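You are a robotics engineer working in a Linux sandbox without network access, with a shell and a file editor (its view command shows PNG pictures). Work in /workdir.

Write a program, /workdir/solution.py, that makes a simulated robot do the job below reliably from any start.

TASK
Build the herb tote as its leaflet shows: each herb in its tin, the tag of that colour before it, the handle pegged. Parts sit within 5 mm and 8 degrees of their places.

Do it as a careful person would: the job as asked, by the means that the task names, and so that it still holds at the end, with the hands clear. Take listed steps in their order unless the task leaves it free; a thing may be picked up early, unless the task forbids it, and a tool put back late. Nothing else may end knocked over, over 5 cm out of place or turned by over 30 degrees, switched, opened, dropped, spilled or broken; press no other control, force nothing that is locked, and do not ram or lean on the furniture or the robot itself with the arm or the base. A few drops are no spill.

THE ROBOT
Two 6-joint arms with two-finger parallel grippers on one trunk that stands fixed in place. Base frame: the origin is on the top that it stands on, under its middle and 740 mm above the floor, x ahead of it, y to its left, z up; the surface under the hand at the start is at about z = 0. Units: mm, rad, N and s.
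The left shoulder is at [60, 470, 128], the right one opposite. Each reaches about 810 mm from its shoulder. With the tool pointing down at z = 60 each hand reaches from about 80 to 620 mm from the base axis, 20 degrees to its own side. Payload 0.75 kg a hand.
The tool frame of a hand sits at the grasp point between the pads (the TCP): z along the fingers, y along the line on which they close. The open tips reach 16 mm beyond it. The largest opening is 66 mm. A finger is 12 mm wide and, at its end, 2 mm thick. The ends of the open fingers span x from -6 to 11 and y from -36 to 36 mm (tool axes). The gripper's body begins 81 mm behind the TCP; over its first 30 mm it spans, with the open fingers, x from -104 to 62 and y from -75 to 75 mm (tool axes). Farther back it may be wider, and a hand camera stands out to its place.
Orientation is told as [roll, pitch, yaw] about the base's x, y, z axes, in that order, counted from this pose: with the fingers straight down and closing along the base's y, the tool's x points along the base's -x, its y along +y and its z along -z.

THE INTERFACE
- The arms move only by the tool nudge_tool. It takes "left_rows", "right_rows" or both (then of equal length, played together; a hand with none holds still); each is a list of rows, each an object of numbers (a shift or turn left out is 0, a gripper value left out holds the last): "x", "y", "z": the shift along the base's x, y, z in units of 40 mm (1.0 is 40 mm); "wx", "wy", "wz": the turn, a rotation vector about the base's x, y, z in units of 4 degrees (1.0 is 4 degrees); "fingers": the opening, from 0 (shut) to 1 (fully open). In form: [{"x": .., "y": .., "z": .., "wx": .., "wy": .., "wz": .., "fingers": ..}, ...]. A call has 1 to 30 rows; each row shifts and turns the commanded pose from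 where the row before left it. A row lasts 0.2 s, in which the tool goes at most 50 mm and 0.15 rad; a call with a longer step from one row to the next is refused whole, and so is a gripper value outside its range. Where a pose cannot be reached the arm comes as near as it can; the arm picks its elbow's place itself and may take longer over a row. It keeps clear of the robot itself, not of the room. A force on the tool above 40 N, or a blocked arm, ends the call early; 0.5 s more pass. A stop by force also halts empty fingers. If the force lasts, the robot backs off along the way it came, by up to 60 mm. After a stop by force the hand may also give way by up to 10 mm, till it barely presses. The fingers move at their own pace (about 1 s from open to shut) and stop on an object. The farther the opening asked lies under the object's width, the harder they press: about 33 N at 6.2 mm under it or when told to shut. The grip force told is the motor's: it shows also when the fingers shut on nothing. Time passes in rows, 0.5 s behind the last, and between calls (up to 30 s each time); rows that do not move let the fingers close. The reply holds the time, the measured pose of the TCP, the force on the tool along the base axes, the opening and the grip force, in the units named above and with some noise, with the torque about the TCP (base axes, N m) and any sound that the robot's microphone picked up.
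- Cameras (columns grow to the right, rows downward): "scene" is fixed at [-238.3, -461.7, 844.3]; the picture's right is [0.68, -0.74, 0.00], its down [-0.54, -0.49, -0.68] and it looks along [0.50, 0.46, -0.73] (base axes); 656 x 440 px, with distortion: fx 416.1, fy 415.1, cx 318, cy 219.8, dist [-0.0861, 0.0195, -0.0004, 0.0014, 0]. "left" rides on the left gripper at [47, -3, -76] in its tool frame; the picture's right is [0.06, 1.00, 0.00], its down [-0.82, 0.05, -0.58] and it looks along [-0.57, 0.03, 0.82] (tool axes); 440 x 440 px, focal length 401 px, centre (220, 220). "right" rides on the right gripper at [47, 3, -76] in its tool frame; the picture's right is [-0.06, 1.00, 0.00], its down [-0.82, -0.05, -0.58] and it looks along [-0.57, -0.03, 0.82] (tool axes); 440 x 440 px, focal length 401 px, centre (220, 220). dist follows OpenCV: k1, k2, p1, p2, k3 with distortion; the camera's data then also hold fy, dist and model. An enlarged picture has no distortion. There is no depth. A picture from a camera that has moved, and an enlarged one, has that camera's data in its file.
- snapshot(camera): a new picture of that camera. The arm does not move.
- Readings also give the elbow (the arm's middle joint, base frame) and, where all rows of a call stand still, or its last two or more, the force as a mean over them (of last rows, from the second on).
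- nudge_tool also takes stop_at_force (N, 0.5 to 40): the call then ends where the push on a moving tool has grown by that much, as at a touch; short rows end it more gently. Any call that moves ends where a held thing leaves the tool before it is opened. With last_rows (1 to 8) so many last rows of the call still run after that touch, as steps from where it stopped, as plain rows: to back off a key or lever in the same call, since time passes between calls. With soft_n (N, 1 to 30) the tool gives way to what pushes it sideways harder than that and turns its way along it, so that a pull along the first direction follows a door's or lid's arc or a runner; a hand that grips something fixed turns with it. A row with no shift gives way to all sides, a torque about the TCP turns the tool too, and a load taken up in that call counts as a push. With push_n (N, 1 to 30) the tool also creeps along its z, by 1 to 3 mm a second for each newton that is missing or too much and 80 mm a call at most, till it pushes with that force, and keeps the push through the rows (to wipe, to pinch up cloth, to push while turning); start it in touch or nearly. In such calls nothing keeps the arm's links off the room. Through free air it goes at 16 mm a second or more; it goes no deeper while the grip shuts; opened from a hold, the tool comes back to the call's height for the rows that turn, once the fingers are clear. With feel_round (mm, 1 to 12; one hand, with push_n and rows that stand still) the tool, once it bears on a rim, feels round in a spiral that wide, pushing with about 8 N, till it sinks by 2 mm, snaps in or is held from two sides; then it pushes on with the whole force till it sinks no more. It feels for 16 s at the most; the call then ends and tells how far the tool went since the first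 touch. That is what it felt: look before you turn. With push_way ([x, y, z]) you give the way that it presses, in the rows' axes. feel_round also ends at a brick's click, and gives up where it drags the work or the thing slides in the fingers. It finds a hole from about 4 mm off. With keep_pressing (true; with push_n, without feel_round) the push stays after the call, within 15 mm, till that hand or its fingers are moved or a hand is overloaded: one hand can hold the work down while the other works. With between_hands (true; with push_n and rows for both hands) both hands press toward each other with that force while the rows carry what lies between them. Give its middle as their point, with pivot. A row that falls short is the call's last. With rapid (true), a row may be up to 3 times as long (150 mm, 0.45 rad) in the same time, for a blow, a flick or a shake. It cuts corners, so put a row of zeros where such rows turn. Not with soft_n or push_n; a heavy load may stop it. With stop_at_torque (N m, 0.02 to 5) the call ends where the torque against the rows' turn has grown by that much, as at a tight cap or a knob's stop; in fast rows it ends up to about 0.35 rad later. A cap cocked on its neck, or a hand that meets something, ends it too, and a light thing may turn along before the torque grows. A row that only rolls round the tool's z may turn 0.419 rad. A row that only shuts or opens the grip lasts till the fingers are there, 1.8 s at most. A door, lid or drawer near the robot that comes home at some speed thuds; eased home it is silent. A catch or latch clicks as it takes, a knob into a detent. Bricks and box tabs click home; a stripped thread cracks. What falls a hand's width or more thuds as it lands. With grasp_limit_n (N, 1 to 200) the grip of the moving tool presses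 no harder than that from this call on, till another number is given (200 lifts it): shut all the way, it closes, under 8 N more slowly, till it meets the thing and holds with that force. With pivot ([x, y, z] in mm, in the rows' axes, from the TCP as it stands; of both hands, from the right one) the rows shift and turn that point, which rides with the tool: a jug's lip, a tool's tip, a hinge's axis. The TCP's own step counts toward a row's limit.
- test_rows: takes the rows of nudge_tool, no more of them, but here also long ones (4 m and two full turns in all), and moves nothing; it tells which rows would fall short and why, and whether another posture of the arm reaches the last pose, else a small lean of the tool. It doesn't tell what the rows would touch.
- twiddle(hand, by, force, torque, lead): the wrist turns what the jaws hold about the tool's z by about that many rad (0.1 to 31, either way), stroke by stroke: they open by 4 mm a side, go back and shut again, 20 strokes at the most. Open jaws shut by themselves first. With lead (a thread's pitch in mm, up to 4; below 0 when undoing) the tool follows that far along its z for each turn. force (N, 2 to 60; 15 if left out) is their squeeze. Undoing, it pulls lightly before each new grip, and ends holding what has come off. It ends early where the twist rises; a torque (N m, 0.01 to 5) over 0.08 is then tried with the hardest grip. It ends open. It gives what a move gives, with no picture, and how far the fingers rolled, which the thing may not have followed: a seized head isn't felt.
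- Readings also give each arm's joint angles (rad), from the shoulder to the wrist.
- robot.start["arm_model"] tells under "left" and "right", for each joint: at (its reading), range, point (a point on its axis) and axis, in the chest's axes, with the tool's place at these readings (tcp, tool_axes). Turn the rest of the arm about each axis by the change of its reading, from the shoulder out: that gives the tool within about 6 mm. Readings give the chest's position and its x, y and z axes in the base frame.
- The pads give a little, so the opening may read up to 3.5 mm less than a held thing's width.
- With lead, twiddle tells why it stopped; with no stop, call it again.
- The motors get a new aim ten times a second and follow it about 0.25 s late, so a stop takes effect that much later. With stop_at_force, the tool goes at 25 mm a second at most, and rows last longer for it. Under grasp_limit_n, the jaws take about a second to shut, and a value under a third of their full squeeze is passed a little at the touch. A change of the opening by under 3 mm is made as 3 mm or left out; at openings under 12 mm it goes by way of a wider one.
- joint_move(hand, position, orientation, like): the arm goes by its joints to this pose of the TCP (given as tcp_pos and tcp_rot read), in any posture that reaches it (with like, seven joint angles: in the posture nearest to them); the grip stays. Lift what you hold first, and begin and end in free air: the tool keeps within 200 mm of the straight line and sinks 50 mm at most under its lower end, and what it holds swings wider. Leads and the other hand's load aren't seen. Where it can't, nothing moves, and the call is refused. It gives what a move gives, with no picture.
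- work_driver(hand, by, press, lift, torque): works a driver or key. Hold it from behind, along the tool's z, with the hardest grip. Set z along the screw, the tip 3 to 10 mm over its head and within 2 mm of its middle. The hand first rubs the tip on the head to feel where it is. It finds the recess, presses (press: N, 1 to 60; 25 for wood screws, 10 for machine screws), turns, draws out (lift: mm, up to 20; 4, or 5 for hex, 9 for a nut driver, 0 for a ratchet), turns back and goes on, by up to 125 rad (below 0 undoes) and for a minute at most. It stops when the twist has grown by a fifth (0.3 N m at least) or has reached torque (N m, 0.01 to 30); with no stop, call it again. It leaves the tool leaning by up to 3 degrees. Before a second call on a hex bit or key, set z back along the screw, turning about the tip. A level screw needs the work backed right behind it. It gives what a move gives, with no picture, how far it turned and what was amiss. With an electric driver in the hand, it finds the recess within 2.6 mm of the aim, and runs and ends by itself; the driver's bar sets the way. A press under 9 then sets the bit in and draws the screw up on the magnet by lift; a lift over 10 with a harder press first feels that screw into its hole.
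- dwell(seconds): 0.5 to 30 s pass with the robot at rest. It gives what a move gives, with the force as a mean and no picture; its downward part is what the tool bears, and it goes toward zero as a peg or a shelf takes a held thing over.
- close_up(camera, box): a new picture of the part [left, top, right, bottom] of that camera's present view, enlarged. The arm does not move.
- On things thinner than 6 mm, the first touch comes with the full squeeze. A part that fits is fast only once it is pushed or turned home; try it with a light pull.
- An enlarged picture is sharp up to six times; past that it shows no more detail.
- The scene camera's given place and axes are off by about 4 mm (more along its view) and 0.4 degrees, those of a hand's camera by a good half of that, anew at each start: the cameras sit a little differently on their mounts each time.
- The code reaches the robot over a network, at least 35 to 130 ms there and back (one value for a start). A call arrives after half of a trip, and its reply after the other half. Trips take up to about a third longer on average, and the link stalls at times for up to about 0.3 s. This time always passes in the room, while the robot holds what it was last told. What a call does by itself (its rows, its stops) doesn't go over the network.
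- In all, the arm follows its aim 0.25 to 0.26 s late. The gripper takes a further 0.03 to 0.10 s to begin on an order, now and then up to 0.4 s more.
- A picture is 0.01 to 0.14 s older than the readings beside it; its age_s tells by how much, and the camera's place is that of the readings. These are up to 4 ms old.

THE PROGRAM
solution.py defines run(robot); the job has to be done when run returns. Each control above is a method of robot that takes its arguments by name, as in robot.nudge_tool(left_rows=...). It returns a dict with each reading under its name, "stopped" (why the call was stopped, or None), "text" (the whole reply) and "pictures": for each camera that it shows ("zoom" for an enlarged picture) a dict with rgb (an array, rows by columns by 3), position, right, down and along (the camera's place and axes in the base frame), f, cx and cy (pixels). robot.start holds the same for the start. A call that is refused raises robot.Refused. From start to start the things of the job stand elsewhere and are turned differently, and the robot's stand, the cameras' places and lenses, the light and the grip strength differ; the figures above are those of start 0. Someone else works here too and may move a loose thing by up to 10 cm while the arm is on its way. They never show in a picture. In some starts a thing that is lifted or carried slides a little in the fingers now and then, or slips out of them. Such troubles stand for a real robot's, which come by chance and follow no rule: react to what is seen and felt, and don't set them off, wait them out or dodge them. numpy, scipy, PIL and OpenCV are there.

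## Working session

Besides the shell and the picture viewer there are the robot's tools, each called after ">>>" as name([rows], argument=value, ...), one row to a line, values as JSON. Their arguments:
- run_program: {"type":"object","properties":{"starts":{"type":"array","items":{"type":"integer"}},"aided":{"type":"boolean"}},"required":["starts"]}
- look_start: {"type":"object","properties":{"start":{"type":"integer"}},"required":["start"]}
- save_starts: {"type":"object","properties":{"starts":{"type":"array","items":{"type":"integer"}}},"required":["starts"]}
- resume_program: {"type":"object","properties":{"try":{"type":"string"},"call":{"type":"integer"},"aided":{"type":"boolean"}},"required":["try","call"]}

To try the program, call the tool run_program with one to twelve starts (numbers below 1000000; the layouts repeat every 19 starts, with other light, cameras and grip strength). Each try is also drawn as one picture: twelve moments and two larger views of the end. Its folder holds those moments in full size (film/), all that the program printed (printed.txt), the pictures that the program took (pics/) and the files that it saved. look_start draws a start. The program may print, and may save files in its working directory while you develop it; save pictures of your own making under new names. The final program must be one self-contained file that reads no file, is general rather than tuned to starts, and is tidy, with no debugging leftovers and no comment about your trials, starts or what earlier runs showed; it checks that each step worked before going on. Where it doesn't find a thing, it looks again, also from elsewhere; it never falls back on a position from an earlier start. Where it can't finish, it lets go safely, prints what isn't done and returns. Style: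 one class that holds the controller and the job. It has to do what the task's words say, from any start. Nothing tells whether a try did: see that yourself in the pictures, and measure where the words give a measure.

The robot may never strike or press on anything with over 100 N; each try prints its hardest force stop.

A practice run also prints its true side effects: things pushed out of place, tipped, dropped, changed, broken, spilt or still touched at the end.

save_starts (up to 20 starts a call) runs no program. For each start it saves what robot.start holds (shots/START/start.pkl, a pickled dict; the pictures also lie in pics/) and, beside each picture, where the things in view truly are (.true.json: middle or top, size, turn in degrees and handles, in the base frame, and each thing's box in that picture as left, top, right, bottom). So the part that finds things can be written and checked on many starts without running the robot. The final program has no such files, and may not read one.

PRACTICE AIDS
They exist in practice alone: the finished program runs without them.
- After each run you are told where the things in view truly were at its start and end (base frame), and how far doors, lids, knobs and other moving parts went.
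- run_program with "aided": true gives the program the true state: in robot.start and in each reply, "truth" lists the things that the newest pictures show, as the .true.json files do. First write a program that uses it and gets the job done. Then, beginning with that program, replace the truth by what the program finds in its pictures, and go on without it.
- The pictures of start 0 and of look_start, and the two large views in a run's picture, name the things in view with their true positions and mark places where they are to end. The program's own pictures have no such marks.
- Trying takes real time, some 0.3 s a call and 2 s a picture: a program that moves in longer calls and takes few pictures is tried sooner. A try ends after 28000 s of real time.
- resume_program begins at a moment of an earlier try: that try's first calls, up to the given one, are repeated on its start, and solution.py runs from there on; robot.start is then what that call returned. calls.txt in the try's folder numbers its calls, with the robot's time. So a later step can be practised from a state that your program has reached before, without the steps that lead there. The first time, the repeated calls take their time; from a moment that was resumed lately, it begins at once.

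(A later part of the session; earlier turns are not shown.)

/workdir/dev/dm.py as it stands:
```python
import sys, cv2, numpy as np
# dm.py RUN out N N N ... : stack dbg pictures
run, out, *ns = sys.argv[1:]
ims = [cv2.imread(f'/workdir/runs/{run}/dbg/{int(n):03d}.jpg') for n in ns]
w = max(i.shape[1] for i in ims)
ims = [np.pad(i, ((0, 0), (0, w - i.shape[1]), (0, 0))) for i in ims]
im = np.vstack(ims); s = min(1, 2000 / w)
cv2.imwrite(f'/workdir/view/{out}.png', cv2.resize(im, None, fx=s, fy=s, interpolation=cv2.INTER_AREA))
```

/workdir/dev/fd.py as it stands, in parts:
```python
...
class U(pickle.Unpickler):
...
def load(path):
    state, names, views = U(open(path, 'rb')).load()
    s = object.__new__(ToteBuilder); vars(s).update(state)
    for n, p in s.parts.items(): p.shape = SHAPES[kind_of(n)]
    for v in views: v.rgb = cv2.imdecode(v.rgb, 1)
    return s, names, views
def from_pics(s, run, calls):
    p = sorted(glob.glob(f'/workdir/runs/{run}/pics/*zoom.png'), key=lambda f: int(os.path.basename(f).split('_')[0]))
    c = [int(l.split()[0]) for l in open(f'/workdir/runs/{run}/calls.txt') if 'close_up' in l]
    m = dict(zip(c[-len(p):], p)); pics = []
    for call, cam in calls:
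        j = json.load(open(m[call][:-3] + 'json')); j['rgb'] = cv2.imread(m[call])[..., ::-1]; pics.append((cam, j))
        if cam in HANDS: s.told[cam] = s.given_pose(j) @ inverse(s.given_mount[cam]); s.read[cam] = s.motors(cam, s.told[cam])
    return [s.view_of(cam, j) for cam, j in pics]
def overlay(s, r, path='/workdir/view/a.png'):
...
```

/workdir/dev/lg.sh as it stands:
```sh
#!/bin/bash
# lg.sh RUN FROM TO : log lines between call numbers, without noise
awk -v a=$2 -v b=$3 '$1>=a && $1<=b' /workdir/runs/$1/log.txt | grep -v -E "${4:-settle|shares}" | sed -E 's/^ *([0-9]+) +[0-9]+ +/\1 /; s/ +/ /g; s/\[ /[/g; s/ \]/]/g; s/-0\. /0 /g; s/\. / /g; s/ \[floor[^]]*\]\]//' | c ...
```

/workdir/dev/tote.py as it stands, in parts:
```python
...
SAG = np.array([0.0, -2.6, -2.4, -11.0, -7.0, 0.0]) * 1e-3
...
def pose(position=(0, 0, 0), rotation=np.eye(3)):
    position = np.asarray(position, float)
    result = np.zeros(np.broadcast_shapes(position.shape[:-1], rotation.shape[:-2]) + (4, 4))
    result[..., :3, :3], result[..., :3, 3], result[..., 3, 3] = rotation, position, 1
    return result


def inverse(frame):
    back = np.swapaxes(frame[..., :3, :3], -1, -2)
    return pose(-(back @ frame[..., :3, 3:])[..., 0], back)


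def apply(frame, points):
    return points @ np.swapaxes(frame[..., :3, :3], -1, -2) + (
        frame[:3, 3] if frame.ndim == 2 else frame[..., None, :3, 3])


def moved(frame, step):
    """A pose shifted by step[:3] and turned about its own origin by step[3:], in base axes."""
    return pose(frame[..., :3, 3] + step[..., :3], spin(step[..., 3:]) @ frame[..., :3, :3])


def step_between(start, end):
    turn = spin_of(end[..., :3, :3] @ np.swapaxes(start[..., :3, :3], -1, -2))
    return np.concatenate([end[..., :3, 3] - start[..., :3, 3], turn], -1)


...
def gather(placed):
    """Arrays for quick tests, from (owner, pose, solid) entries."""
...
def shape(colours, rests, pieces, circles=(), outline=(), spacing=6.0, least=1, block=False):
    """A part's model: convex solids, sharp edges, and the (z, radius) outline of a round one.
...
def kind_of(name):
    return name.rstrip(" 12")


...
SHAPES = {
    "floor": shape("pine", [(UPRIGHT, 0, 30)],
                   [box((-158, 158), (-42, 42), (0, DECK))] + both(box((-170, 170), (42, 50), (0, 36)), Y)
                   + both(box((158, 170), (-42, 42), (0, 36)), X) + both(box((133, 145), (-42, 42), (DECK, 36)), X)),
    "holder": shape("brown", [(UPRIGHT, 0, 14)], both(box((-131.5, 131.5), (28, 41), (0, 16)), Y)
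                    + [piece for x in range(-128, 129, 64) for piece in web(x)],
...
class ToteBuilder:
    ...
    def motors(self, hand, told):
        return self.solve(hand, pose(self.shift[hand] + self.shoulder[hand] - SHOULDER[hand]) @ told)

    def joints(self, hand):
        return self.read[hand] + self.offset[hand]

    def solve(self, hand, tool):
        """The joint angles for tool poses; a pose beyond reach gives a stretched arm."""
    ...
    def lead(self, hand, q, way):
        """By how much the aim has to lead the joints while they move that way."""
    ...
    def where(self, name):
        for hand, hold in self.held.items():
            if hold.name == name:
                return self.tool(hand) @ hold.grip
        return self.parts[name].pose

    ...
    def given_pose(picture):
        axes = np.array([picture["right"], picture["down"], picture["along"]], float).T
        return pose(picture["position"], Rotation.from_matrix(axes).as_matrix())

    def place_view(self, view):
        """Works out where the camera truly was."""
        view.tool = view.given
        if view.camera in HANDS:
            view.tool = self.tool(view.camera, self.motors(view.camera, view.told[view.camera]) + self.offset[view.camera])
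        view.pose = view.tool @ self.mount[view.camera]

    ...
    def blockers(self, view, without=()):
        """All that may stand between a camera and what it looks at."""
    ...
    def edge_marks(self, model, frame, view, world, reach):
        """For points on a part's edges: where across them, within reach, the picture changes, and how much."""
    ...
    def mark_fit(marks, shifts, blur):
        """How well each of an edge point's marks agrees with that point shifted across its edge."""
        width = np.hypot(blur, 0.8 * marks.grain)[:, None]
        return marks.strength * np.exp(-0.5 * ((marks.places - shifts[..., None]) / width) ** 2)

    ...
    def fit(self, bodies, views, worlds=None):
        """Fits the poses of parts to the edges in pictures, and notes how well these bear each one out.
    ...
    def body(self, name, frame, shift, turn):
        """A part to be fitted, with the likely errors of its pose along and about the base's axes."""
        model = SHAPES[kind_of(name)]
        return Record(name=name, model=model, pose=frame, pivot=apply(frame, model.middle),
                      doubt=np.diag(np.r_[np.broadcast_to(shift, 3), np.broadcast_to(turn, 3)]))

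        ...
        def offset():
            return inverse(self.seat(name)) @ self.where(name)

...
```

View /workdir/view/a.png

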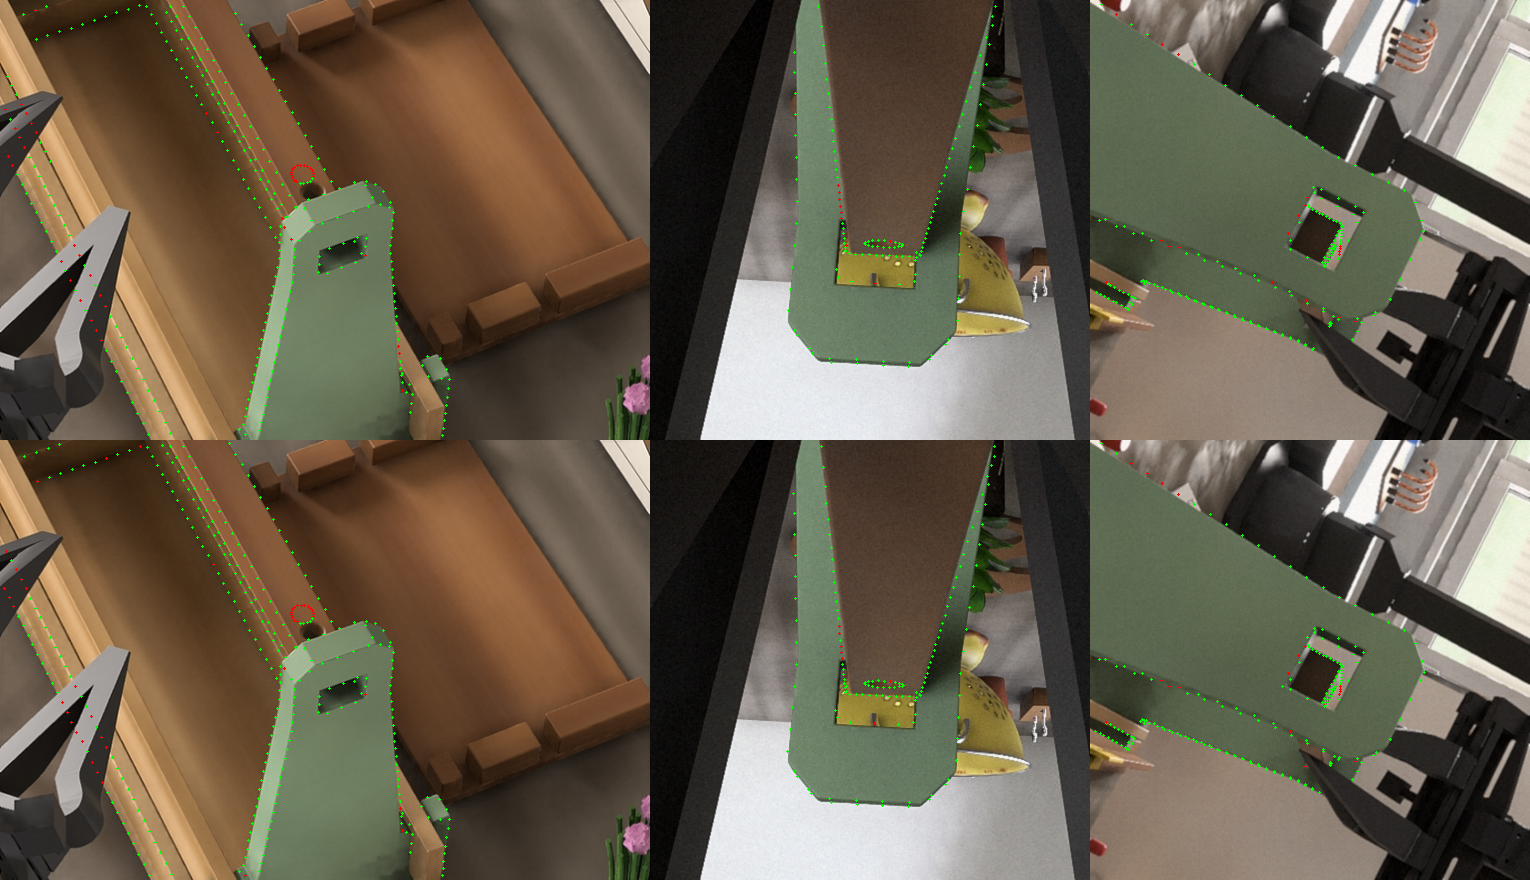

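```bash
cd /workdir; W=200 dev/lg.sh 021_start26 372 425 | head -30; echo; W=200 dev/lg.sh 021_start31 365 405 | head -30; echo;  W=200 dev/lg.sh 021_start26 540 600 | head -30
```

```text
381 fit#36 slrrrr [slat 2 s0.77 n607 d[1.2 -1.4 -1.1 -0.1 -0.1 0.1]]
381 misfit slat 2 = 148.08 0.06
381 plan slat 2 (7.2, ['left w8 at[64 0 32.] z[0 0 -1.]'])
381 > pick slat 2 left 
382 fingers left 24.0 -> 23.5 0.0
388 fit#37 l [slat 2 s0.87 n110 d[-0.5 0 0.1 0 0 -0.1]]
392 fit#38 l [slat 2 s0.87 n73 d[0.2 0 0.1 0 0 -0.]]
399 advance short -1.0 err [-0.1 0.3 -1 0 0 0.1] F [0.8 -0.6 2.3] w 23.5
401 fingers left 0.0 -> 7.0 23.2
402 > put slat 2 left
407 fit#39 sr [slat 2 s0.54 n398 d[2.4 7.2 -1.6 0.7 0.5 0.7]] [board 1 s0.56 n126 d[0 -0.1 -0.2 -0.1 0.1 0.1]] [board 2 s0.56 n239 d[-0.4 -1.1 0.2 0.2 -0.2 -0.]]
407 fit#40 sr [slat 2 s0.54 n397 d[2.6 7.8 -1.5 0.7 0.8 0.8]] [board 1 s0.57 n127 d[0 0.1 -0.2 -0.2 0.2 0.1]] [board 2 s0.59 n237 d[-0.5 0 0.4 0.6 -0.1 1.3]]
407 fit#41 sr [slat 2 s0.54 n395 d[2.5 8.1 -1.1 0.7 1.1 0.9]] [board 1 s0.57 n127 d[-0.2 0.4 0.5 -0.3 0.3 0.2]] [board 2 s0.59 n237 d[-0.5 0.3 0.7 0.7 -0.2 1.9]]
407 line_up slat 2 = 8.71
413 fit#42 sr [slat 2 s0.36 n409 d[-2.3 -5.6 -2.8 0.1 0 -0.6]] [board 1 s0.36 n121 d[0.6 0.3 0.5 -0.1 0.1 -0.]] [board 2 s0.40 n219 d[1.6 -1.1 0 0.6 0.4 -0.1]]
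413 fit#43 sr [slat 2 s0.36 n409 d[-2.4 -5.4 -2.7 0.1 -0.2 -0.6]] [board 1 s0.40 n116 d[2.3 -1.2 -1 0.3 0.3 0.2]] [board 2 s0.42 n224 d[0.5 -0.1 0.2 -0.7 -0.5 -0.5]]
413 fit#44 sr [slat 2 s0.34 n415 d[-0.9 0.8 -5.5 3.4 0.3 2.2]] [board 1 s0.43 n115 d[3.9 -2.2 -3.4 0.3 0.4 0.4]] [board 2 s0.43 n215 d[4.2 -4.3 -3.7 1 1.1 -0.9]]
413 TROUBLE slat 2 it was lost from sight
413 plan slat 2 (0.2, ['left w8 at[-57 -3 33.] z[0 0 -1.]'])
413 > put slat 2 left
420 fit#45 sr [slat 2 s0.36 n389 d[0.7 -0.9 -2.7 0.9 -0.4 0.4]] [board 1 s0.54 n115 d[-2.4 1.8 -0.5 -0.8 -0.4 -0.]] [board 2 s0.56 n224 d[-3.1 2.9 0.6 -1.7 -1.3 0.4]]
420 fit#46 sr [slat 2 s0.44 n390 d[-1.4 -8 2.8 -0.5 -0.7 -0.5]] [board 1 s0.55 n113 d[-1.8 0.3 -1.5 -0.2 -0.6 0.2]] [board 2 s0.55 n226 d[-2.7 2.1 0.6 -1.7 -1.5 0.6]]
420 fit#47 sr [slat 2 s0.43 n389 d[-1.8 -8.9 3.2 -0.5 -0.7 -0.6]] [board 1 s0.56 n114 d[-2.3 -0.4 -0.6 -0.1 -0.9 0.5]] [board 2 s0.54 n229 d[-3.3 1.5 1.7 -1.6 -1.6 0.8]]
420 line_up slat 2 = 8.85

374 peck [-0.3 0.8 -4.9] [-0.3 0.7 -5.9] F [-0.4 0.1 2.7]
374 advance short -0.4 err [0.1 -0.2 -0.4 0.2 0.1 -0.] F [-0.4 0.1 2.7] w 6.8
377 fit#43 slr [slat 1 s0.67 n228 d[-0.1 0.4 -0.1 0.1 0.2 0.2]] [board 1 s0.66 n221 d[0.7 1.2 0.4 -0.4 0.1 -0.1]] [board 2 s0.70 n312 d[0.3 0.5 -0.4 -0.1 0.1 0.]]
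378 advance short 15.2 err [1 -2.2 15.2 -0.9 -0.4 0.1] F [-0.8 1 11.9] w 6.8
381 fit#44 slr [slat 1 s0.66 n221 d[-0.2 0.3 0.4 1.3 0.8 0.2]] [board 1 s0.67 n217 d[1.3 -1.6 -0.1 0.8 0.7 -0.1]] [board 2 s0.73 n313 d[1.2 -1.5 0 0.8 0.6 0.]]
381 < insert False
381 > insert slat 1 left 0.60
395 fit#45 slrrrr [slat 1 s0.37 n695 d[-0.3 3.6 -2.1 -0.3 0.3 -0.4]] [board 1 s0.65 n730 d[-0.6 -1.4 1 0.4 -0.5 -0.1]] [board 2 s0.62 n811 d[-0.7 1.6 -0.3 -0.8 -0.6 -0.3]]
395 fit#46 slrrrr [slat 1 s0.40 n649 d[0.4 1.3 -2.3 -0.3 0.3 -0.3]] [board 1 s0.65 n733 d[-1.3 -1.9 1.4 0.6 -0.5 -0.2]] [board 2 s0.62 n810 d[-1.5 1.4 -0.4 -0.8 -0.6 -0.4]]
395 fit#47 slrrrr [slat 1 s0.41 n647 d[0.9 0.7 -2.4 -0.3 0.3 -0.4]] [board 1 s0.65 n733 d[-1.2 -1.9 1.4 0.6 -0.5 -0.2]] [board 2 s0.62 n811 d[-1.4 1.4 -0.4 -0.8 -0.6 -0.4]]
397 TROUBLE slat 1 it was lost from sight
397 plan slat 1 (0.2, ['left w8 at[3 0 27.] z[0.3 0 -0.9]'])
397 > put slat 1 left
404 fit#48 slr [slat 1 s0.52 n408 d[0.5 -0.5 -1.1 -0.3 -0.9 -0.8]] [board 1 s0.67 n285 d[-1.5 0.5 -0.9 -0.2 -0.2 0.1]] [board 2 s0.65 n340 d[-1 0.5 -0.4 -0.1 -0.2 0.5]]
404 fit#49 slr [slat 1 s0.62 n407 d[1 -1.9 -2 0.1 -1 -0.5]] [board 1 s0.67 n284 d[-2.4 0.8 -1.6 -0.2 -0.1 0.1]] [board 2 s0.66 n336 d[-1.6 0.7 -0.8 -0.1 -0.2 0.8]]
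404 line_up slat 1 = 4.40
404 > insert slat 1 left 0.40

541 fit#76 sl [handle s0.72 n185 d[-1.1 3.9 0.6 -0.1 -0.3 0.1]] [board 1 s0.00 n0 d[0 0 0 0 0 0.]] [board 2 s0.66 n156 d[-0.4 -0.8 -0.2 0.2 0 -0.1]]
545 advance short 0.4 err [0.2 0.3 0.8 0 -0.2 0.2] F [4.2 5.9 1.] w 17.1
547 fit#77 sl [handle s0.74 n200 d[0 0.4 0.1 -0.1 -0.2 -0.1]] [board 1 s0.00 n0 d[0 0 0 0 0 0.]] [board 2 s0.67 n147 d[-0.2 0.2 -0.1 -0.1 0 -0.2]]
547 < insert True
547 > insert handle right 0.40
552 fit#78 srl [handle s0.66 n242 d[-0.4 1.6 0.6 0.1 -0.6 0.1]] [board 1 s0.58 n264 d[-0.9 -0.6 -0.1 0.4 -0.1 -0.]] [board 2 s0.59 n31 d[0.5 -0.3 -0.6 0.3 0.1 0.1]]
552 fit#79 srl [handle s0.52 n276 d[1 -5.6 1.6 0.4 -0.4 -0.1]] [board 1 s0.57 n263 d[-1.3 -0.2 -0.3 0.4 0 -0.1]] [board 2 s0.62 n31 d[0.9 0 -0.1 0.3 0.1 0.]]
552 fit#80 srl [handle s0.62 n245 d[0.3 3.5 0.1 0.3 0.9 0.1]] [board 1 s0.62 n266 d[-1.3 0.2 -0.2 0.4 0.3 -1.1]] [board 2 s0.67 n34 d[1.8 -0.8 -1.7 1.2 0.8 0.6]]
552 line_up handle = 3.43
563 peck [-0.6 6.6 -2.7] F [-4.5 -6.1 -2.9]
565 advance short 1.5 err [1.9 -1.4 0.8 0 0.1 -0.4] F [4.1 3.8 1.5] w 17.1
568 fit#81 slr [handle s0.59 n211 d[0.4 -2.9 -0.5 -1.4 -0.1 0.]] [board 1 s0.63 n279 d[0 6.7 0.3 -2.7 0 0.]] [board 2 s0.46 n12 d[0.2 0.4 -0.1 -0.2 0 -0.]]
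568 fit#82 slr [handle s0.59 n209 d[0 -3 -0.7 -1.5 0.1 -0.1]] [board 1 s0.63 n278 d[-0.2 6.7 -0.2 -2.7 0.1 0.]] [board 2 s0.49 n12 d[0.5 1.8 -1.3 -0.5 0.2 0.2]]
568 fit#83 slr [handle s0.55 n213 d[0.2 -2.7 0 -1.4 0.2 0.]] [board 1 s0.59 n278 d[-1 6.6 -0.5 -2.7 0 0.1]] [board 2 s0.67 n16 d[0.2 7.3 0.8 -3.1 -0.2 -0.1]]
572 peck [0.6 5.3 0.1] F [-3.1 -6 -2.4]
574 advance short 1.9 err [1.6 -1.9 0 -0.1 0.3 -0.2] F [3.9 3.5 -0.9] w 17.1
577 fit#84 slr [handle s0.66 n211 d[-0.6 0 -0.9 -0.4 0.1 0.1]] [board 1 s0.60 n279 d[0.9 2.3 0.5 -0.3 0.1 -0.]] [board 2 s0.56 n14 d[0.4 2.3 -0.6 -1 0 0.1]]
577 fit#85 slr [handle s0.68 n212 d[-1.1 0.3 -1.3 -0.4 0.1 -0.1]] [board 1 s0.64 n280 d[1.2 2.9 0.2 -0.1 0.1 -0.1]] [board 2 s0.54 n16 d[-0.1 4.9 -1.2 -2 0 0.2]]
577 fit#86 slr [handle s0.61 n201 d[-1.2 3.5 -2.4 -0.1 0.4 0.]] [board 1 s0.62 n276 d[0.6 2.9 -0.7 -0.1 0 -0.1]] [board 2 s0.62 n10 d[1.1 2.2 -2.1 -0.6 0.5 0.3]]
588 peck [1.4 5.2 -3.2] F [-4.8 -5.6 -2.4]
590 advance short 1.8 err [2.7 -1.6 0.3 0 -0.4 -0.4] F [-4.1 -7.5 -0.6] w 17.1
593 fit#87 slr [handle s0.56 n231 d[0.9 -4.8 -0.5 -1 -0.1 0.1]] [board 1 s0.64 n287 d[0.7 1.7 -0.2 -0.2 0 0.1]] [board 2 s0.39 n16 d[0.5 1.1 -0.2 -0.5 0 0.]]
593 fit#88 slr [handle s0.67 n205 d[-0.1 0.5 -0.4 -1.4 -0.1 -0.1]] [board 1 s0.65 n284 d[0.5 1.4 -0.4 -0.2 -0.1 -0.]] [board 2 s0.62 n14 d[1.6 1.2 -0.8 -0.2 0.4 0.3]]
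598 peck [-0.7 4.9 -2.4] F [-3.9 -4.9 -2.3]
600 advance short 1.7 err [1.2 -1.6 -1.4 -0.5 0.1 -0.] F [-3.6 -8 -2.8] w 17.1
```

```bash
cd /workdir; cat src/45_find.py | sed -n 1,150p
```

```text
    # ---------------------------------------------------------------- finding parts by their colour

    @staticmethod
    def pixel_grid(view, step):
        rows, columns = (np.arange(0, size, step) for size in view.rgb.shape[:2])
        return np.stack(np.meshgrid(columns, rows), -1)

    def spots_seen(self, view, step, z):
        """Where the rays of every step-th pixel meet a level plane."""
        grid = self.pixel_grid(view, step)
        rays = self.rays(view, grid.reshape(-1, 2))
        reach = (view.pose[2, 3] - z) / np.maximum(-rays[:, 2:], 0.05)
        return (view.pose[:3, 3] + rays * np.maximum(reach, 1)).reshape(grid.shape[:2] + (3,))

    def learn_light(self, leaflet, table):
        """Takes each camera's white from the leaflet's paper, and the light's fall-off from the table."""
        corner, up, across = self.leaflet.corners[:3]
        shares = box(np.linspace(0.1, 0.9, 25), np.linspace(0.1, 0.9, 20), (0,))
        sheet, papers = corner + shares[:, :2] @ np.array([across - corner, up - corner]), {}
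        for view in leaflet:
            pixels = self.project(view, sheet).astype(int)
            pixels = pixels[((pixels > 0) & (pixels < view.size)).all(1)]
            seen = view.rgb[pixels[:, 1], pixels[:, 0]].astype(float)
            papers.setdefault(view.camera, []).extend(seen[seen.sum(1) >= np.median(seen.sum(1))])
        self.gain = {camera: np.float32(PAPER / np.median(seen, 0)) for camera, seen in papers.items()}
        spots = np.vstack([self.spots_seen(view, 12, 0).reshape(-1, 3) for view in table])
        tones = np.vstack([self.tones(view)[::12, ::12].reshape(-1, 3) for view in table])
        bare = ((np.abs(tones[:, 1:] - PALETTE["table"][1:3]) < 0.04).all(1)
                & ((spots[:, :2] > TABLE_LOW) & (spots[:, :2] < TABLE_HIGH)).all(1))
        cells, shade = ((spots[bare, :2] - TABLE_LOW) // LIGHT_CELL).astype(int).T, tones[bare, 0]
        self.light = np.full(cells.max(1) + 1, np.median(shade))
        for blur, leeway in ((12, 0.6), (7, 0.3), (3.5, 0.2), (2.5, 0.2)):
            miss, sums = shade - self.light[tuple(cells)], np.zeros(self.light.shape + (2,))
            np.add.at(sums, tuple(cells), np.c_[miss, np.ones(len(miss))] * np.exp(-0.5 * (miss[:, None] / leeway) ** 2))
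            sums = cv2.GaussianBlur(sums, (0, 0), blur)
            self.light += sums[..., 0] / (sums[..., 1] + 0.5)

    def labels(self, view):
        """For each pixel, the number of the palette's colour that it shows most likely."""
        if not hasattr(view, "labels"):
            tones = cv2.GaussianBlur(self.tones(view), (0, 0), 0.9)
            cells = np.float32((self.spots_seen(view, 8, 10)[..., :2] - TABLE_LOW) / LIGHT_CELL - 0.5)
            light = cv2.remap(self.light.T, cells, None, cv2.INTER_LINEAR, borderMode=cv2.BORDER_REPLICATE)
            tones[..., 0] -= cv2.resize(light, tones.shape[1::-1])
            view.labels, least = np.full(tones.shape[:2], len(PALETTE), np.uint8), np.full(tones.shape[:2], 15, np.float32)
            for number, entry in enumerate(PALETTE.values()):
                a, b = unit(np.array(entry[1:3]))
                axes = np.array([[1, 0, 0], [0, a, b], [0, -b, a]]) / np.array(entry[3:])[:, None]
                away = cv2.transform(tones, np.c_[axes, -axes @ entry[:3]])
                cost = cv2.transform(away * away, np.array([[1, 1, 1, 2 * np.log(np.prod(entry[3:]) / 2e-4)]]))
                view.labels[cost < least], least = number, np.minimum(cost, least)
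        return view.labels

    def shows(self, view, colours):
        return np.isin(np.arange(256), [[*PALETTE, None].index(colour) for colour in colours]).astype(np.uint8)[self.labels(view)]

    def votes(self, views, worlds, colours, z, low, high):
        """For a grid on a level plane: the share of the pictures in which each spot shows one of these colours."""
        size = tuple(((high - low) / CELL).astype(int) + 1)
        shown, seen = np.zeros((2,) + size[::-1], np.float32)
        backdrop = gather([("room", np.eye(4), solid) for solid in (self.leaflet, self.wall)])
        for view, world in zip(views, worlds):
            spots = self.spots_seen(view, 8, z)
            clear = ((spots[..., :2] > low - 20) & (spots[..., :2] < high + 20)).all(-1) & (spots[..., 2] < z + 1)
            if clear.any():
                clear[clear] = ~(hidden(world, view.pose[:3, 3], spots[clear], -1.5)
                                 | hidden(backdrop, view.pose[:3, 3], self.spots_seen(view, 8, 0)[clear], -4))
                weight = cv2.resize(clear.astype(np.float32), view.rgb.shape[1::-1])
                plane = np.c_[CELL * X, CELL * Y, np.r_[low, z] - view.pose[:3, 3]]
                lens = np.c_[view.focal * X, view.focal * Y, np.r_[view.centre, 1]] @ view.pose[:3, :3].T @ plane
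                for total, picture in ((shown, weight * self.shows(view, colours)), (seen, weight)):
                    total += cv2.warpPerspective(picture, lens, size, flags=cv2.INTER_LINEAR | cv2.WARP_INVERSE_MAP)
        return shown / (seen + 0.5)

    def sightings(self, model, rest, views, worlds, area):
        """The poses, in one rest and with the middle in an area, at which a part's outline best covers its colour."""
        turn, lift, level = spin(rest[0]), rest[1], rest[2]
        corners = (model.corners - model.middle) @ turn.T
        radius = np.linalg.norm(corners[:, :2], axis=1).max()
        low, high = np.maximum(area[0] - radius - 16, TABLE_LOW - 40), np.minimum(area[1] + radius + 16, TABLE_HIGH + 40)
        votes = self.votes(views, worlds, model.colours, level, low, high)
        votes = cv2.morphologyEx(votes, cv2.MORPH_CLOSE, np.ones((int(np.ptp(corners, axis=0)[:2].min() / 24) * 2 + 1,) * 2))
        half, round_one = int((radius + 16) / CELL), len(model.outline) and abs(turn[2, 2]) > 0.9
        best, yaws = np.full(votes.shape, -1.0), np.zeros(votes.shape)
        for yaw in np.linspace(0, np.pi, 1 if round_one else int(radius / 2.5), endpoint=False):
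            outline = cv2.convexHull(np.int32(16 * ((corners @ about(Z, yaw).T)[:, :2] / CELL + half)))
            inside = cv2.fillConvexPoly(np.zeros((2 * half + 1,) * 2, np.uint8), outline, 1, shift=4)
            away = CELL * cv2.distanceTransform(1 - inside, cv2.DIST_L2, 3)
            around = (away > 4) & (away < 14)
            score = cv2.filter2D(votes, -1, inside / inside.sum() - 0.8 * around / around.sum(), borderType=0)
            yaws[score > best], best = yaw, np.maximum(score, best)
        spots, found = low + CELL * np.stack(np.indices(votes.shape)[::-1], -1), []
        best[((spots < area[0]) | (spots > area[1])).any(-1)] = -1
        while len(found) < (4 if radius > 80 else 12) and best.max() > max(0.08, 0.25 * found[0][0] if found else 0):
            cell = np.array(np.unravel_index(best.argmax(), best.shape)[::-1])
            facing = about(Z, yaws[cell[1], cell[0]]) @ turn
            frame = pose(np.r_[low + CELL * cell, lift - corners[:, 2].min()], facing) @ pose(-model.middle)
            cover, claimed = best.max(), cv2.convexHull(np.int32((apply(frame, model.corners)[:, :2] - low) / CELL))
            if self.overlap(model, frame, worlds[0]) < 0.45:
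                found.append((cover, frame))
                cv2.polylines(cv2.fillConvexPoly(best, claimed, -1.0), [claimed], True, -1.0, 5)
            cv2.circle(best, cell.tolist(), 3, -1.0, -1)
        return found

    @staticmethod
    def overlap(model, frame, world):
        """The share of a part that would lie inside other things."""
        return (gaps(world, apply(frame, model.core)[:, None], 0) < -0.5).mean()

    def body(self, name, frame, shift, turn):
        """A part to be fitted, with the likely errors of its pose along and about the base's axes."""
        model = SHAPES[kind_of(name)]
        return Record(name=name, model=model, pose=frame, pivot=apply(frame, model.middle),
                      doubt=np.diag(np.r_[np.broadcast_to(shift, 3), np.broadcast_to(turn, 3)]))

    def outline_reach(self, model, middle, views, worlds):
        """How far a small part's colour reaches from its middle in each picture, in sixteen directions."""
        ways, rows = ring(1, 0, 16)[:, :2], []
        for view, world in zip(views, worlds):
            scale, centre = view.focal / max(apply(inverse(view.pose), middle)[2], 1), self.project(view, middle)
            if not ((centre > 0) & (centre < view.size)).all() or hidden(world, view.pose[:3, 3], middle[None]):
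                continue
            blobs = cv2.connectedComponents(cv2.morphologyEx(self.shows(view, model.colours), cv2.MORPH_OPEN,
                                                             np.ones((3, 3))))[1]
            spots = np.argwhere(blobs)[:, ::-1]
            away, blobs = np.linalg.norm(spots - centre, axis=1) / scale, blobs[spots[:, 1], spots[:, 0]]
            spots = spots[np.isin(blobs, blobs[away < 15]) & (away < 42)]
            if len(spots) > 150 * scale ** 2:
                rows.append((view, centre, scale, ((spots - centre) @ ways.T).max(0) / scale))
        return ways, rows

    def tumbled(self, model, middle, views, worlds):
        """The poses that best give a small part, which may lie any way, the outlines seen."""
        ways, rows = self.outline_reach(model, middle, views, worlds)
        if len(rows) < 2:
            return []
        corners = model.corners[ConvexHull(model.corners).vertices] - model.middle
        slopes = np.vstack([ways @ view.pose[:3, :2].T for view, *_ in rows])
        turns, shift = Rotation.random(2500, random_state=1).as_matrix(), np.zeros((2500, 3))
        for shake in (0.1, 0.05, 0):
            points = (middle + shift)[:, None] + corners @ turns.transpose(0, 2, 1)
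            miss = np.hstack([reach - ((self.project(view, points) - centre) @ ways.T).max(1) / scale
                              for view, centre, scale, reach in rows])
            for _ in range(3):
                weight = 1 / (1 + (np.minimum(miss, 0) / 3) ** 2)
                step = np.linalg.solve(np.einsum("nk,ka,kb->nab", weight, slopes, slopes, optimize=True) + 0.1 * np.eye(3),
                                       ((weight * miss) @ slopes)[..., None])[..., 0]
                shift, miss = shift + step, miss - step @ slopes.T
            order = np.argsort((np.log1p(miss ** 2) * np.where(miss > 0, 2, 1)).mean(1))[:300]
```

```bash
cd /workdir; python3 dev/dm.py 021_start26 a 39 42 80 88;  python3 dev/dm.py 021_start31 b 44 45
```

```text
(no output)
```

View /workdir/view/a.png

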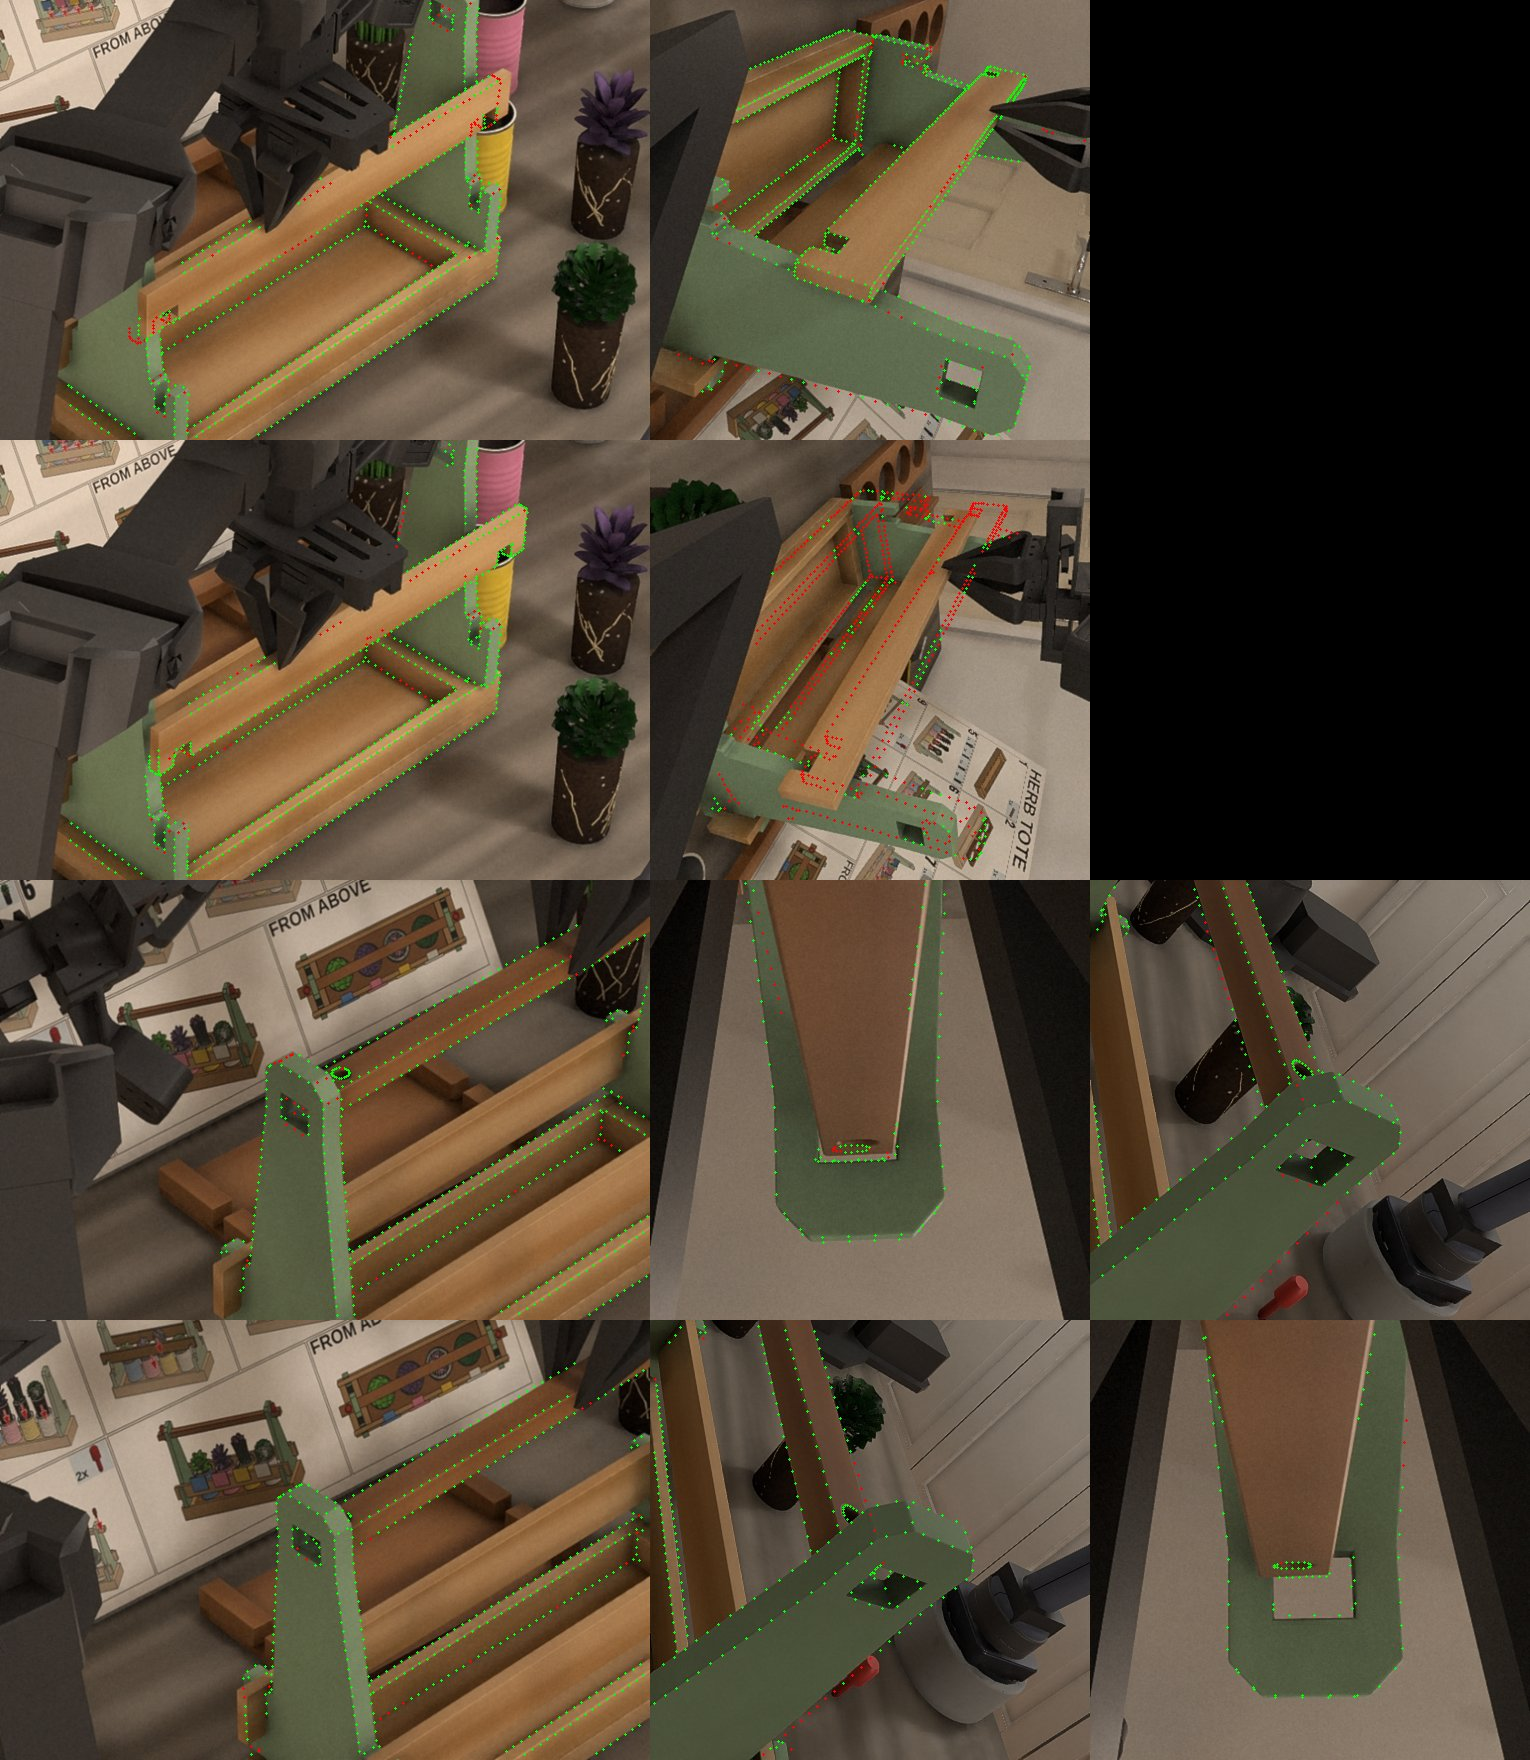

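```bash
cd /workdir/dev; sed -n 405,421p ../runs/021_start26/calls.txt | tr '\n' ';'; cat > f2.py <<'E'
from fd import *
s=object.__new__(ToteBuilder); vars(s).update(U(open('/workdir/runs/021_start26/ck_slat_1.pkl','rb')).load())
np.set_printoptions(precision=3)
print(s.offset)
run='021_start26'
p = sorted(glob.glob(f'/workdir/runs/{run}/pics/*zoom.png'), key=lambda f: int(os.path.basename(f).split('_')[0]))
c = [int(l.split()[0]) for l in open(f'/workdir/runs/{run}/calls.txt') if 'close_up' in l]
m = dict(zip(c[-len(p):], p))
for call in range(403,440):
    if call in m:
        j=json.load(open(m[call][:-3]+'json'))
        if j['position'][2]<800: print(call, j['age_s'], s.motors('right', s.given_pose(j)@inverse(s.given_mount['right'])), j['position'])
E
OMP_NUM_THREADS=1 python3 f2.py
```

```text
405 833.2 s close_up;406 838.3 s nudge_tool;407 838.3 s close_up;408 844.2 s nudge_tool;409 845.3 s nudge_tool;410 845.3 s close_up;411 852.2 s nudge_tool;412 855.8 s nudge_tool;413 855.9 s close_up;414 864.0 s nudge_tool;415 867.5 s nudge_tool;416 868.5 s nudge_tool;417 868.6 s close_up;418 875.5 s nudge_tool;419 877.9 s nudge_tool;420 878.0 s close_up;421 885.9 s nudge_tool;{'left': array([-0.03 ,  0.003, -0.006,  0.094, -0.008,  0.069]), 'right': array([ 0.004, -0.007,  0.005, -0.021,  0.053,  0.037])}
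407 0.023 [-0.016 -0.609  2.602  1.172  1.637 -0.674] [130.8, -373.6, 231.8]
413 0.05 [ 1.019 -1.147  2.625  0.895  0.675  0.589] [30.9, -312.3, 289.3]
420 0.022 [ 1.712 -0.922  2.153 -0.506  1.476  0.033] [96.7, -381.7, 330.2]
426 0.02 [-0.107 -0.896  2.283  0.918  1.883 -0.526] [93.5, -407.1, 316.2]
429 0.018 [-0.106 -0.896  2.284  0.919  1.884 -0.525] [93.3, -407.0, 316.0]
432 0.023 [0.454 0.046 1.375 0.966 1.24  2.51 ] [413.8, -184.6, 436.6]
434 0.024 [ 1.827 -0.068  1.245 -0.538  1.272  2.845] [-14.1, -49.2, 482.2]
436 0.038 [ 1.701 -0.18   1.467 -0.248  1.721  0.723] [11.4, -199.3, 378.9]
```

```bash
cd /workdir/dev; cat > f2.py <<'E'
from fd import *
run='021_start26'
s=object.__new__(ToteBuilder); vars(s).update(U(open(f'/workdir/runs/{run}/ck_slat_1.pkl','rb')).load())
for n, p in s.parts.items(): p.shape = SHAPES[kind_of(n)]
np.set_printoptions(precision=3)
base=s.offset['right'].copy()
names=['floor','board 1','board 2','slat 1']
def score(view, blur):
    tot=[]
    for n in names:
        m=s.edge_marks(s.parts[n].shape,s.where(n),view,world[n],4)
        if m: tot.append(s.mark_fit(m,np.zeros(len(m.points)),blur).max(1))
    return np.concatenate(tot).mean()
for call in (407,413,420,426,436):
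    s.offset['right']=base.copy(); v=from_pics(s,run,[(call,'right')])[0]; world={n:s.blockers(v,[n]) for n in names}
    out=[]
    for j in range(6):
        best=[]
        for d in np.arange(-.07,.0701,.004):
            s.offset['right']=base+d*np.eye(6)[j]; s.place_view(v); best.append((round(float(score(v,1.0)),2),round(float(d),3)))
        out.append(max(best))
    s.offset['right']=base.copy(); s.place_view(v)
    q=s.joints('right'); print(call, round(float(score(v,1.0)),2), out, 'load', s.lead('right',q,0*q)[1:5]/SAG[1:5])
E
OMP_NUM_THREADS=1 python3 f2.py
```

```text
407 0.37 [(0.31, 0.002), (0.41, 0.006), (0.39, 0.002), (0.39, -0.002), (0.32, -0.026), (0.42, 0.01)] load [ 0.798  3.475 -0.653 -0.311]
413 0.22 [(0.27, 0.018), (0.32, -0.054), (0.33, 0.034), (0.24, 0.054), (0.3, -0.05), (0.26, 0.07)] load [-0.822  4.552 -0.293  0.436]
420 0.35 [(0.37, -0.002), (0.47, -0.01), (0.5, -0.006), (0.38, -0.002), (0.39, -0.006), (0.36, 0.014)] load [-0.35   4.042  0.359  0.361]
426 0.34 [(0.34, 0.002), (0.39, 0.014), (0.37, 0.002), (0.42, -0.006), (0.36, 0.002), (0.34, 0.002)] load [-0.511  3.757 -0.595  0.024]
436 0.36 [(0.44, 0.006), (0.39, 0.006), (0.37, 0.006), (0.44, 0.002), (0.38, -0.002), (0.44, -0.006)] load [3.952 3.891 0.259 0.141]
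```

```bash
cd /workdir/dev; cat > f3.py <<'E'
from fd import *
run='021_start26'
s=object.__new__(ToteBuilder); vars(s).update(U(open(f'/workdir/runs/{run}/ck_slat_1.pkl','rb')).load())
for n, p in s.parts.items(): p.shape = SHAPES[kind_of(n)]
np.set_printoptions(precision=3)
names=['floor','board 1','board 2']
F=s.where('floor')
edges=np.vstack([np.c_[apply(inverse(F)@s.where(n),s.parts[n].shape.edges[:,:3]), s.parts[n].shape.edges[:,3:]@(inverse(F)@s.where(n))[:3,:3].T] for n in names])
model=Record(**vars(SHAPES['floor'])); model.edges=edges; model.bulk=gather([(None,inverse(F)@s.where(n),so) for n in names for so in s.parts[n].shape.solids])
for call in (407,413,420):
    v=from_pics(s,run,[(call,'right')])[0]; world=s.blockers(v,names); res=[]
    for k in range(25):
        b=s.body('floor',moved(pose(v.pose[:3,3]),np.r_[s.random.normal(size=3)*4,s.random.normal(size=3)*.025]*(k>0))@pose(-v.pose[:3,3])@F,4.,.02); b.model=model; b.pivot=v.pose[:3,3]
        r=s.fit([b],[v],[[world]]); res.append((b.support*b.seen**.3,b.support,b.seen,F@inverse(b.pose)@r.views[0].pose,r))
    res.sort(key=lambda x:-x[0])
    for _,sup,n,cam,r in res[:2]:
        q=s.solve('right',cam@inverse(s.mount['right'])); print(call,round(sup,2),n,step_between(v.pose,cam),q-s.joints('right'))
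    if call==413: overlay(s,res[0][-1])
E
OMP_NUM_THREADS=1 python3 f3.py
```

```text
/workdir/dev/tote.py:1094: RuntimeWarning: invalid value encountered in scalar divide
  wobble = [np.hypot(AIM_DOUBT, mixed * 1.2 / np.linalg.norm(eye[:3, 3] - bodies[0].pivot)) for eye in eyes]
Traceback (most recent call last):
  File "/workdir/dev/f3.py", line 14, in <module>
    r=s.fit([b],[v],[[world]]); res.append((b.support*b.seen**.3,b.support,b.seen,F@inverse(b.pose)@r.views[0].pose,r))
                                                                                                    ^^^^^^^
AttributeError: 'NoneType' object has no attribute 'views'
```

```bash
cd /workdir/dev; sed -i 's/b.pivot=v.pose\[:3,3\]/b.pivot=v.pose[:3,3]+1/' f3.py; OMP_NUM_THREADS=1 python3 f3.py
```

```text
407 0.52 218 [-4.911 -2.492 -1.569 -0.003 -0.003 -0.007] [-0.021 -0.024  0.016 -0.008  0.012 -0.001]
407 0.52 214 [-5.793 -3.161 -2.03  -0.001 -0.004 -0.008] [-0.027 -0.027  0.02  -0.009  0.016 -0.004]
413 0.5 201 [-7.964 -0.916  2.031  0.045 -0.023  0.008] [ 0.132 -0.03   0.011 -0.088 -0.112  0.096]
413 0.5 201 [-7.723 -1.057  1.693  0.045 -0.023  0.008] [ 0.124 -0.031  0.013 -0.077 -0.107  0.084]
420 0.5 546 [ 1.284  1.148  4.884  0.004  0.011 -0.003] [-0.034  0.008 -0.022  0.021 -0.006 -0.026]
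420 0.5 543 [ 0.212  1.274  6.863  0.002  0.011 -0.005] [-0.021  0.013 -0.03   0.016  0.007 -0.017]
```

```bash
cd /workdir; df -h . | tail -1; du -sh runs; W=200 dev/lg.sh 021_start31 850 1007 | grep -v -E "fingers|fit#" | head -50; cd dev; python3 -c "
from tote import *
print({k:len(v.edges)+2*len(v.outline) for k,v in SHAPES.items()})"
```

```text
/dev/vda        252G  7.8G   74G  10% /
6.1G	runs
851 misfit peg 1 = 403.40 0.01
851 plan peg 1 (4.4, ['left w14 at[1 1 36.] z[-0.3 -0.4 -0.9]'])
851 > pick peg 1 left 
863 advance short -1.1 err [-0.7 -0.9 -0.7 -0.2 0 0.2] F [0.4 1.6 2.1] w 29.9
866 > put peg 1 left
874 line_up peg 1 = 3.10
874 > insert peg 1 left 0.40
885 line_up peg 1 = 2.26
892 peck [-0.8 -1.5 -7.2] F [0.4 -0.2 1.8]
892 advance short -2.2 err [-0.5 -0.3 -2.2 0.6 -0.5 -0.2] F [0.4 -0.2 1.8] w 12.2
898 advance short 1.2 err [0.3 -1 1.2 -0.4 -0.1 -0.2] F [0.8 -3.8 2.7] w 12.2
902 advance short 3.8 err [0.9 -0.7 3.8 -0.8 -0.2 0.] F [-0.9 -1.7 6.6] w 12.2
906 advance short 3.7 err [0.5 -1.6 3.7 -0.6 -0.5 -0.2] F [-0.8 6 4.5] w 12.2
909 < insert True
909 > let_go left
912 > is_home peg 1
922 misfit peg 1 = 23.96 0.01
922 < is_home False
922 TROUBLE peg 1 it did not come to rest in its place
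922 > locate peg 2
927 misfit peg 2 = 515.36 0.02
927 plan peg 2 (5.0, ['left w14 at[0 2 36.] z[0.2 -0.8 -0.5]'])
927 > pick peg 2 left 
944 advance short -0.9 err [-0.4 0.4 -2.6 0.2 0.2 -0.2] F [-1.9 0.5 1.6] w 29.9
947 > put peg 2 left
954 line_up peg 2 = 4.60
954 > insert peg 2 left 0.40
963 line_up peg 2 = 24.68
973 line_up peg 2 = 3.91
975 peck [0.6 -1.8 -7.2] F [-0.7 1.5 1.7]
975 advance short -2.1 err [-0.2 -0.8 -2.1 0.5 -0.1 0.] F [-0.7 1.5 1.7] w 12.6
979 advance short -0.7 err [-0.2 -0.5 -0.7 0.2 -0.1 0.3] F [-0.6 -0.1 1.4] w 12.6
982 < insert True
982 > let_go left
985 > is_home peg 2
991 misfit peg 2 = 0.43 0.01
991 < is_home True
991 CHECKPOINT peg 2 991
991 > locate peg 1
996 misfit peg 1 = 0.89 0.00
996 > is_home peg 1
1001 misfit peg 1 = 0.85 0.01
1001 < is_home True
1001 CHECKPOINT peg 1 1001
1001 > is_home handle
1004 misfit handle = 7.67 0.01
1004 < is_home False
1004 STATE after peg 1 h 7.5 lean [3.8 -0.6] ends [-1.1 1.9 1.1 1.3] floor [206.7 25.5]
{'floor': 728, 'holder': 340, 'board': 316, 'slat': 346, 'handle': 412, 'peg': 68, 'stand': 216, 'rail': 384, 'rack': 304, 'basil': 52, 'sage': 52, 'chives': 52, 'parsley': 52, 'blue tin': 100, 'blue tag': 200, 'pink tin': 100, 'pink tag': 200, 'yellow tin': 100, 'yellow tag': 200, 'white tin': 100, 'white tag': 200}
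```

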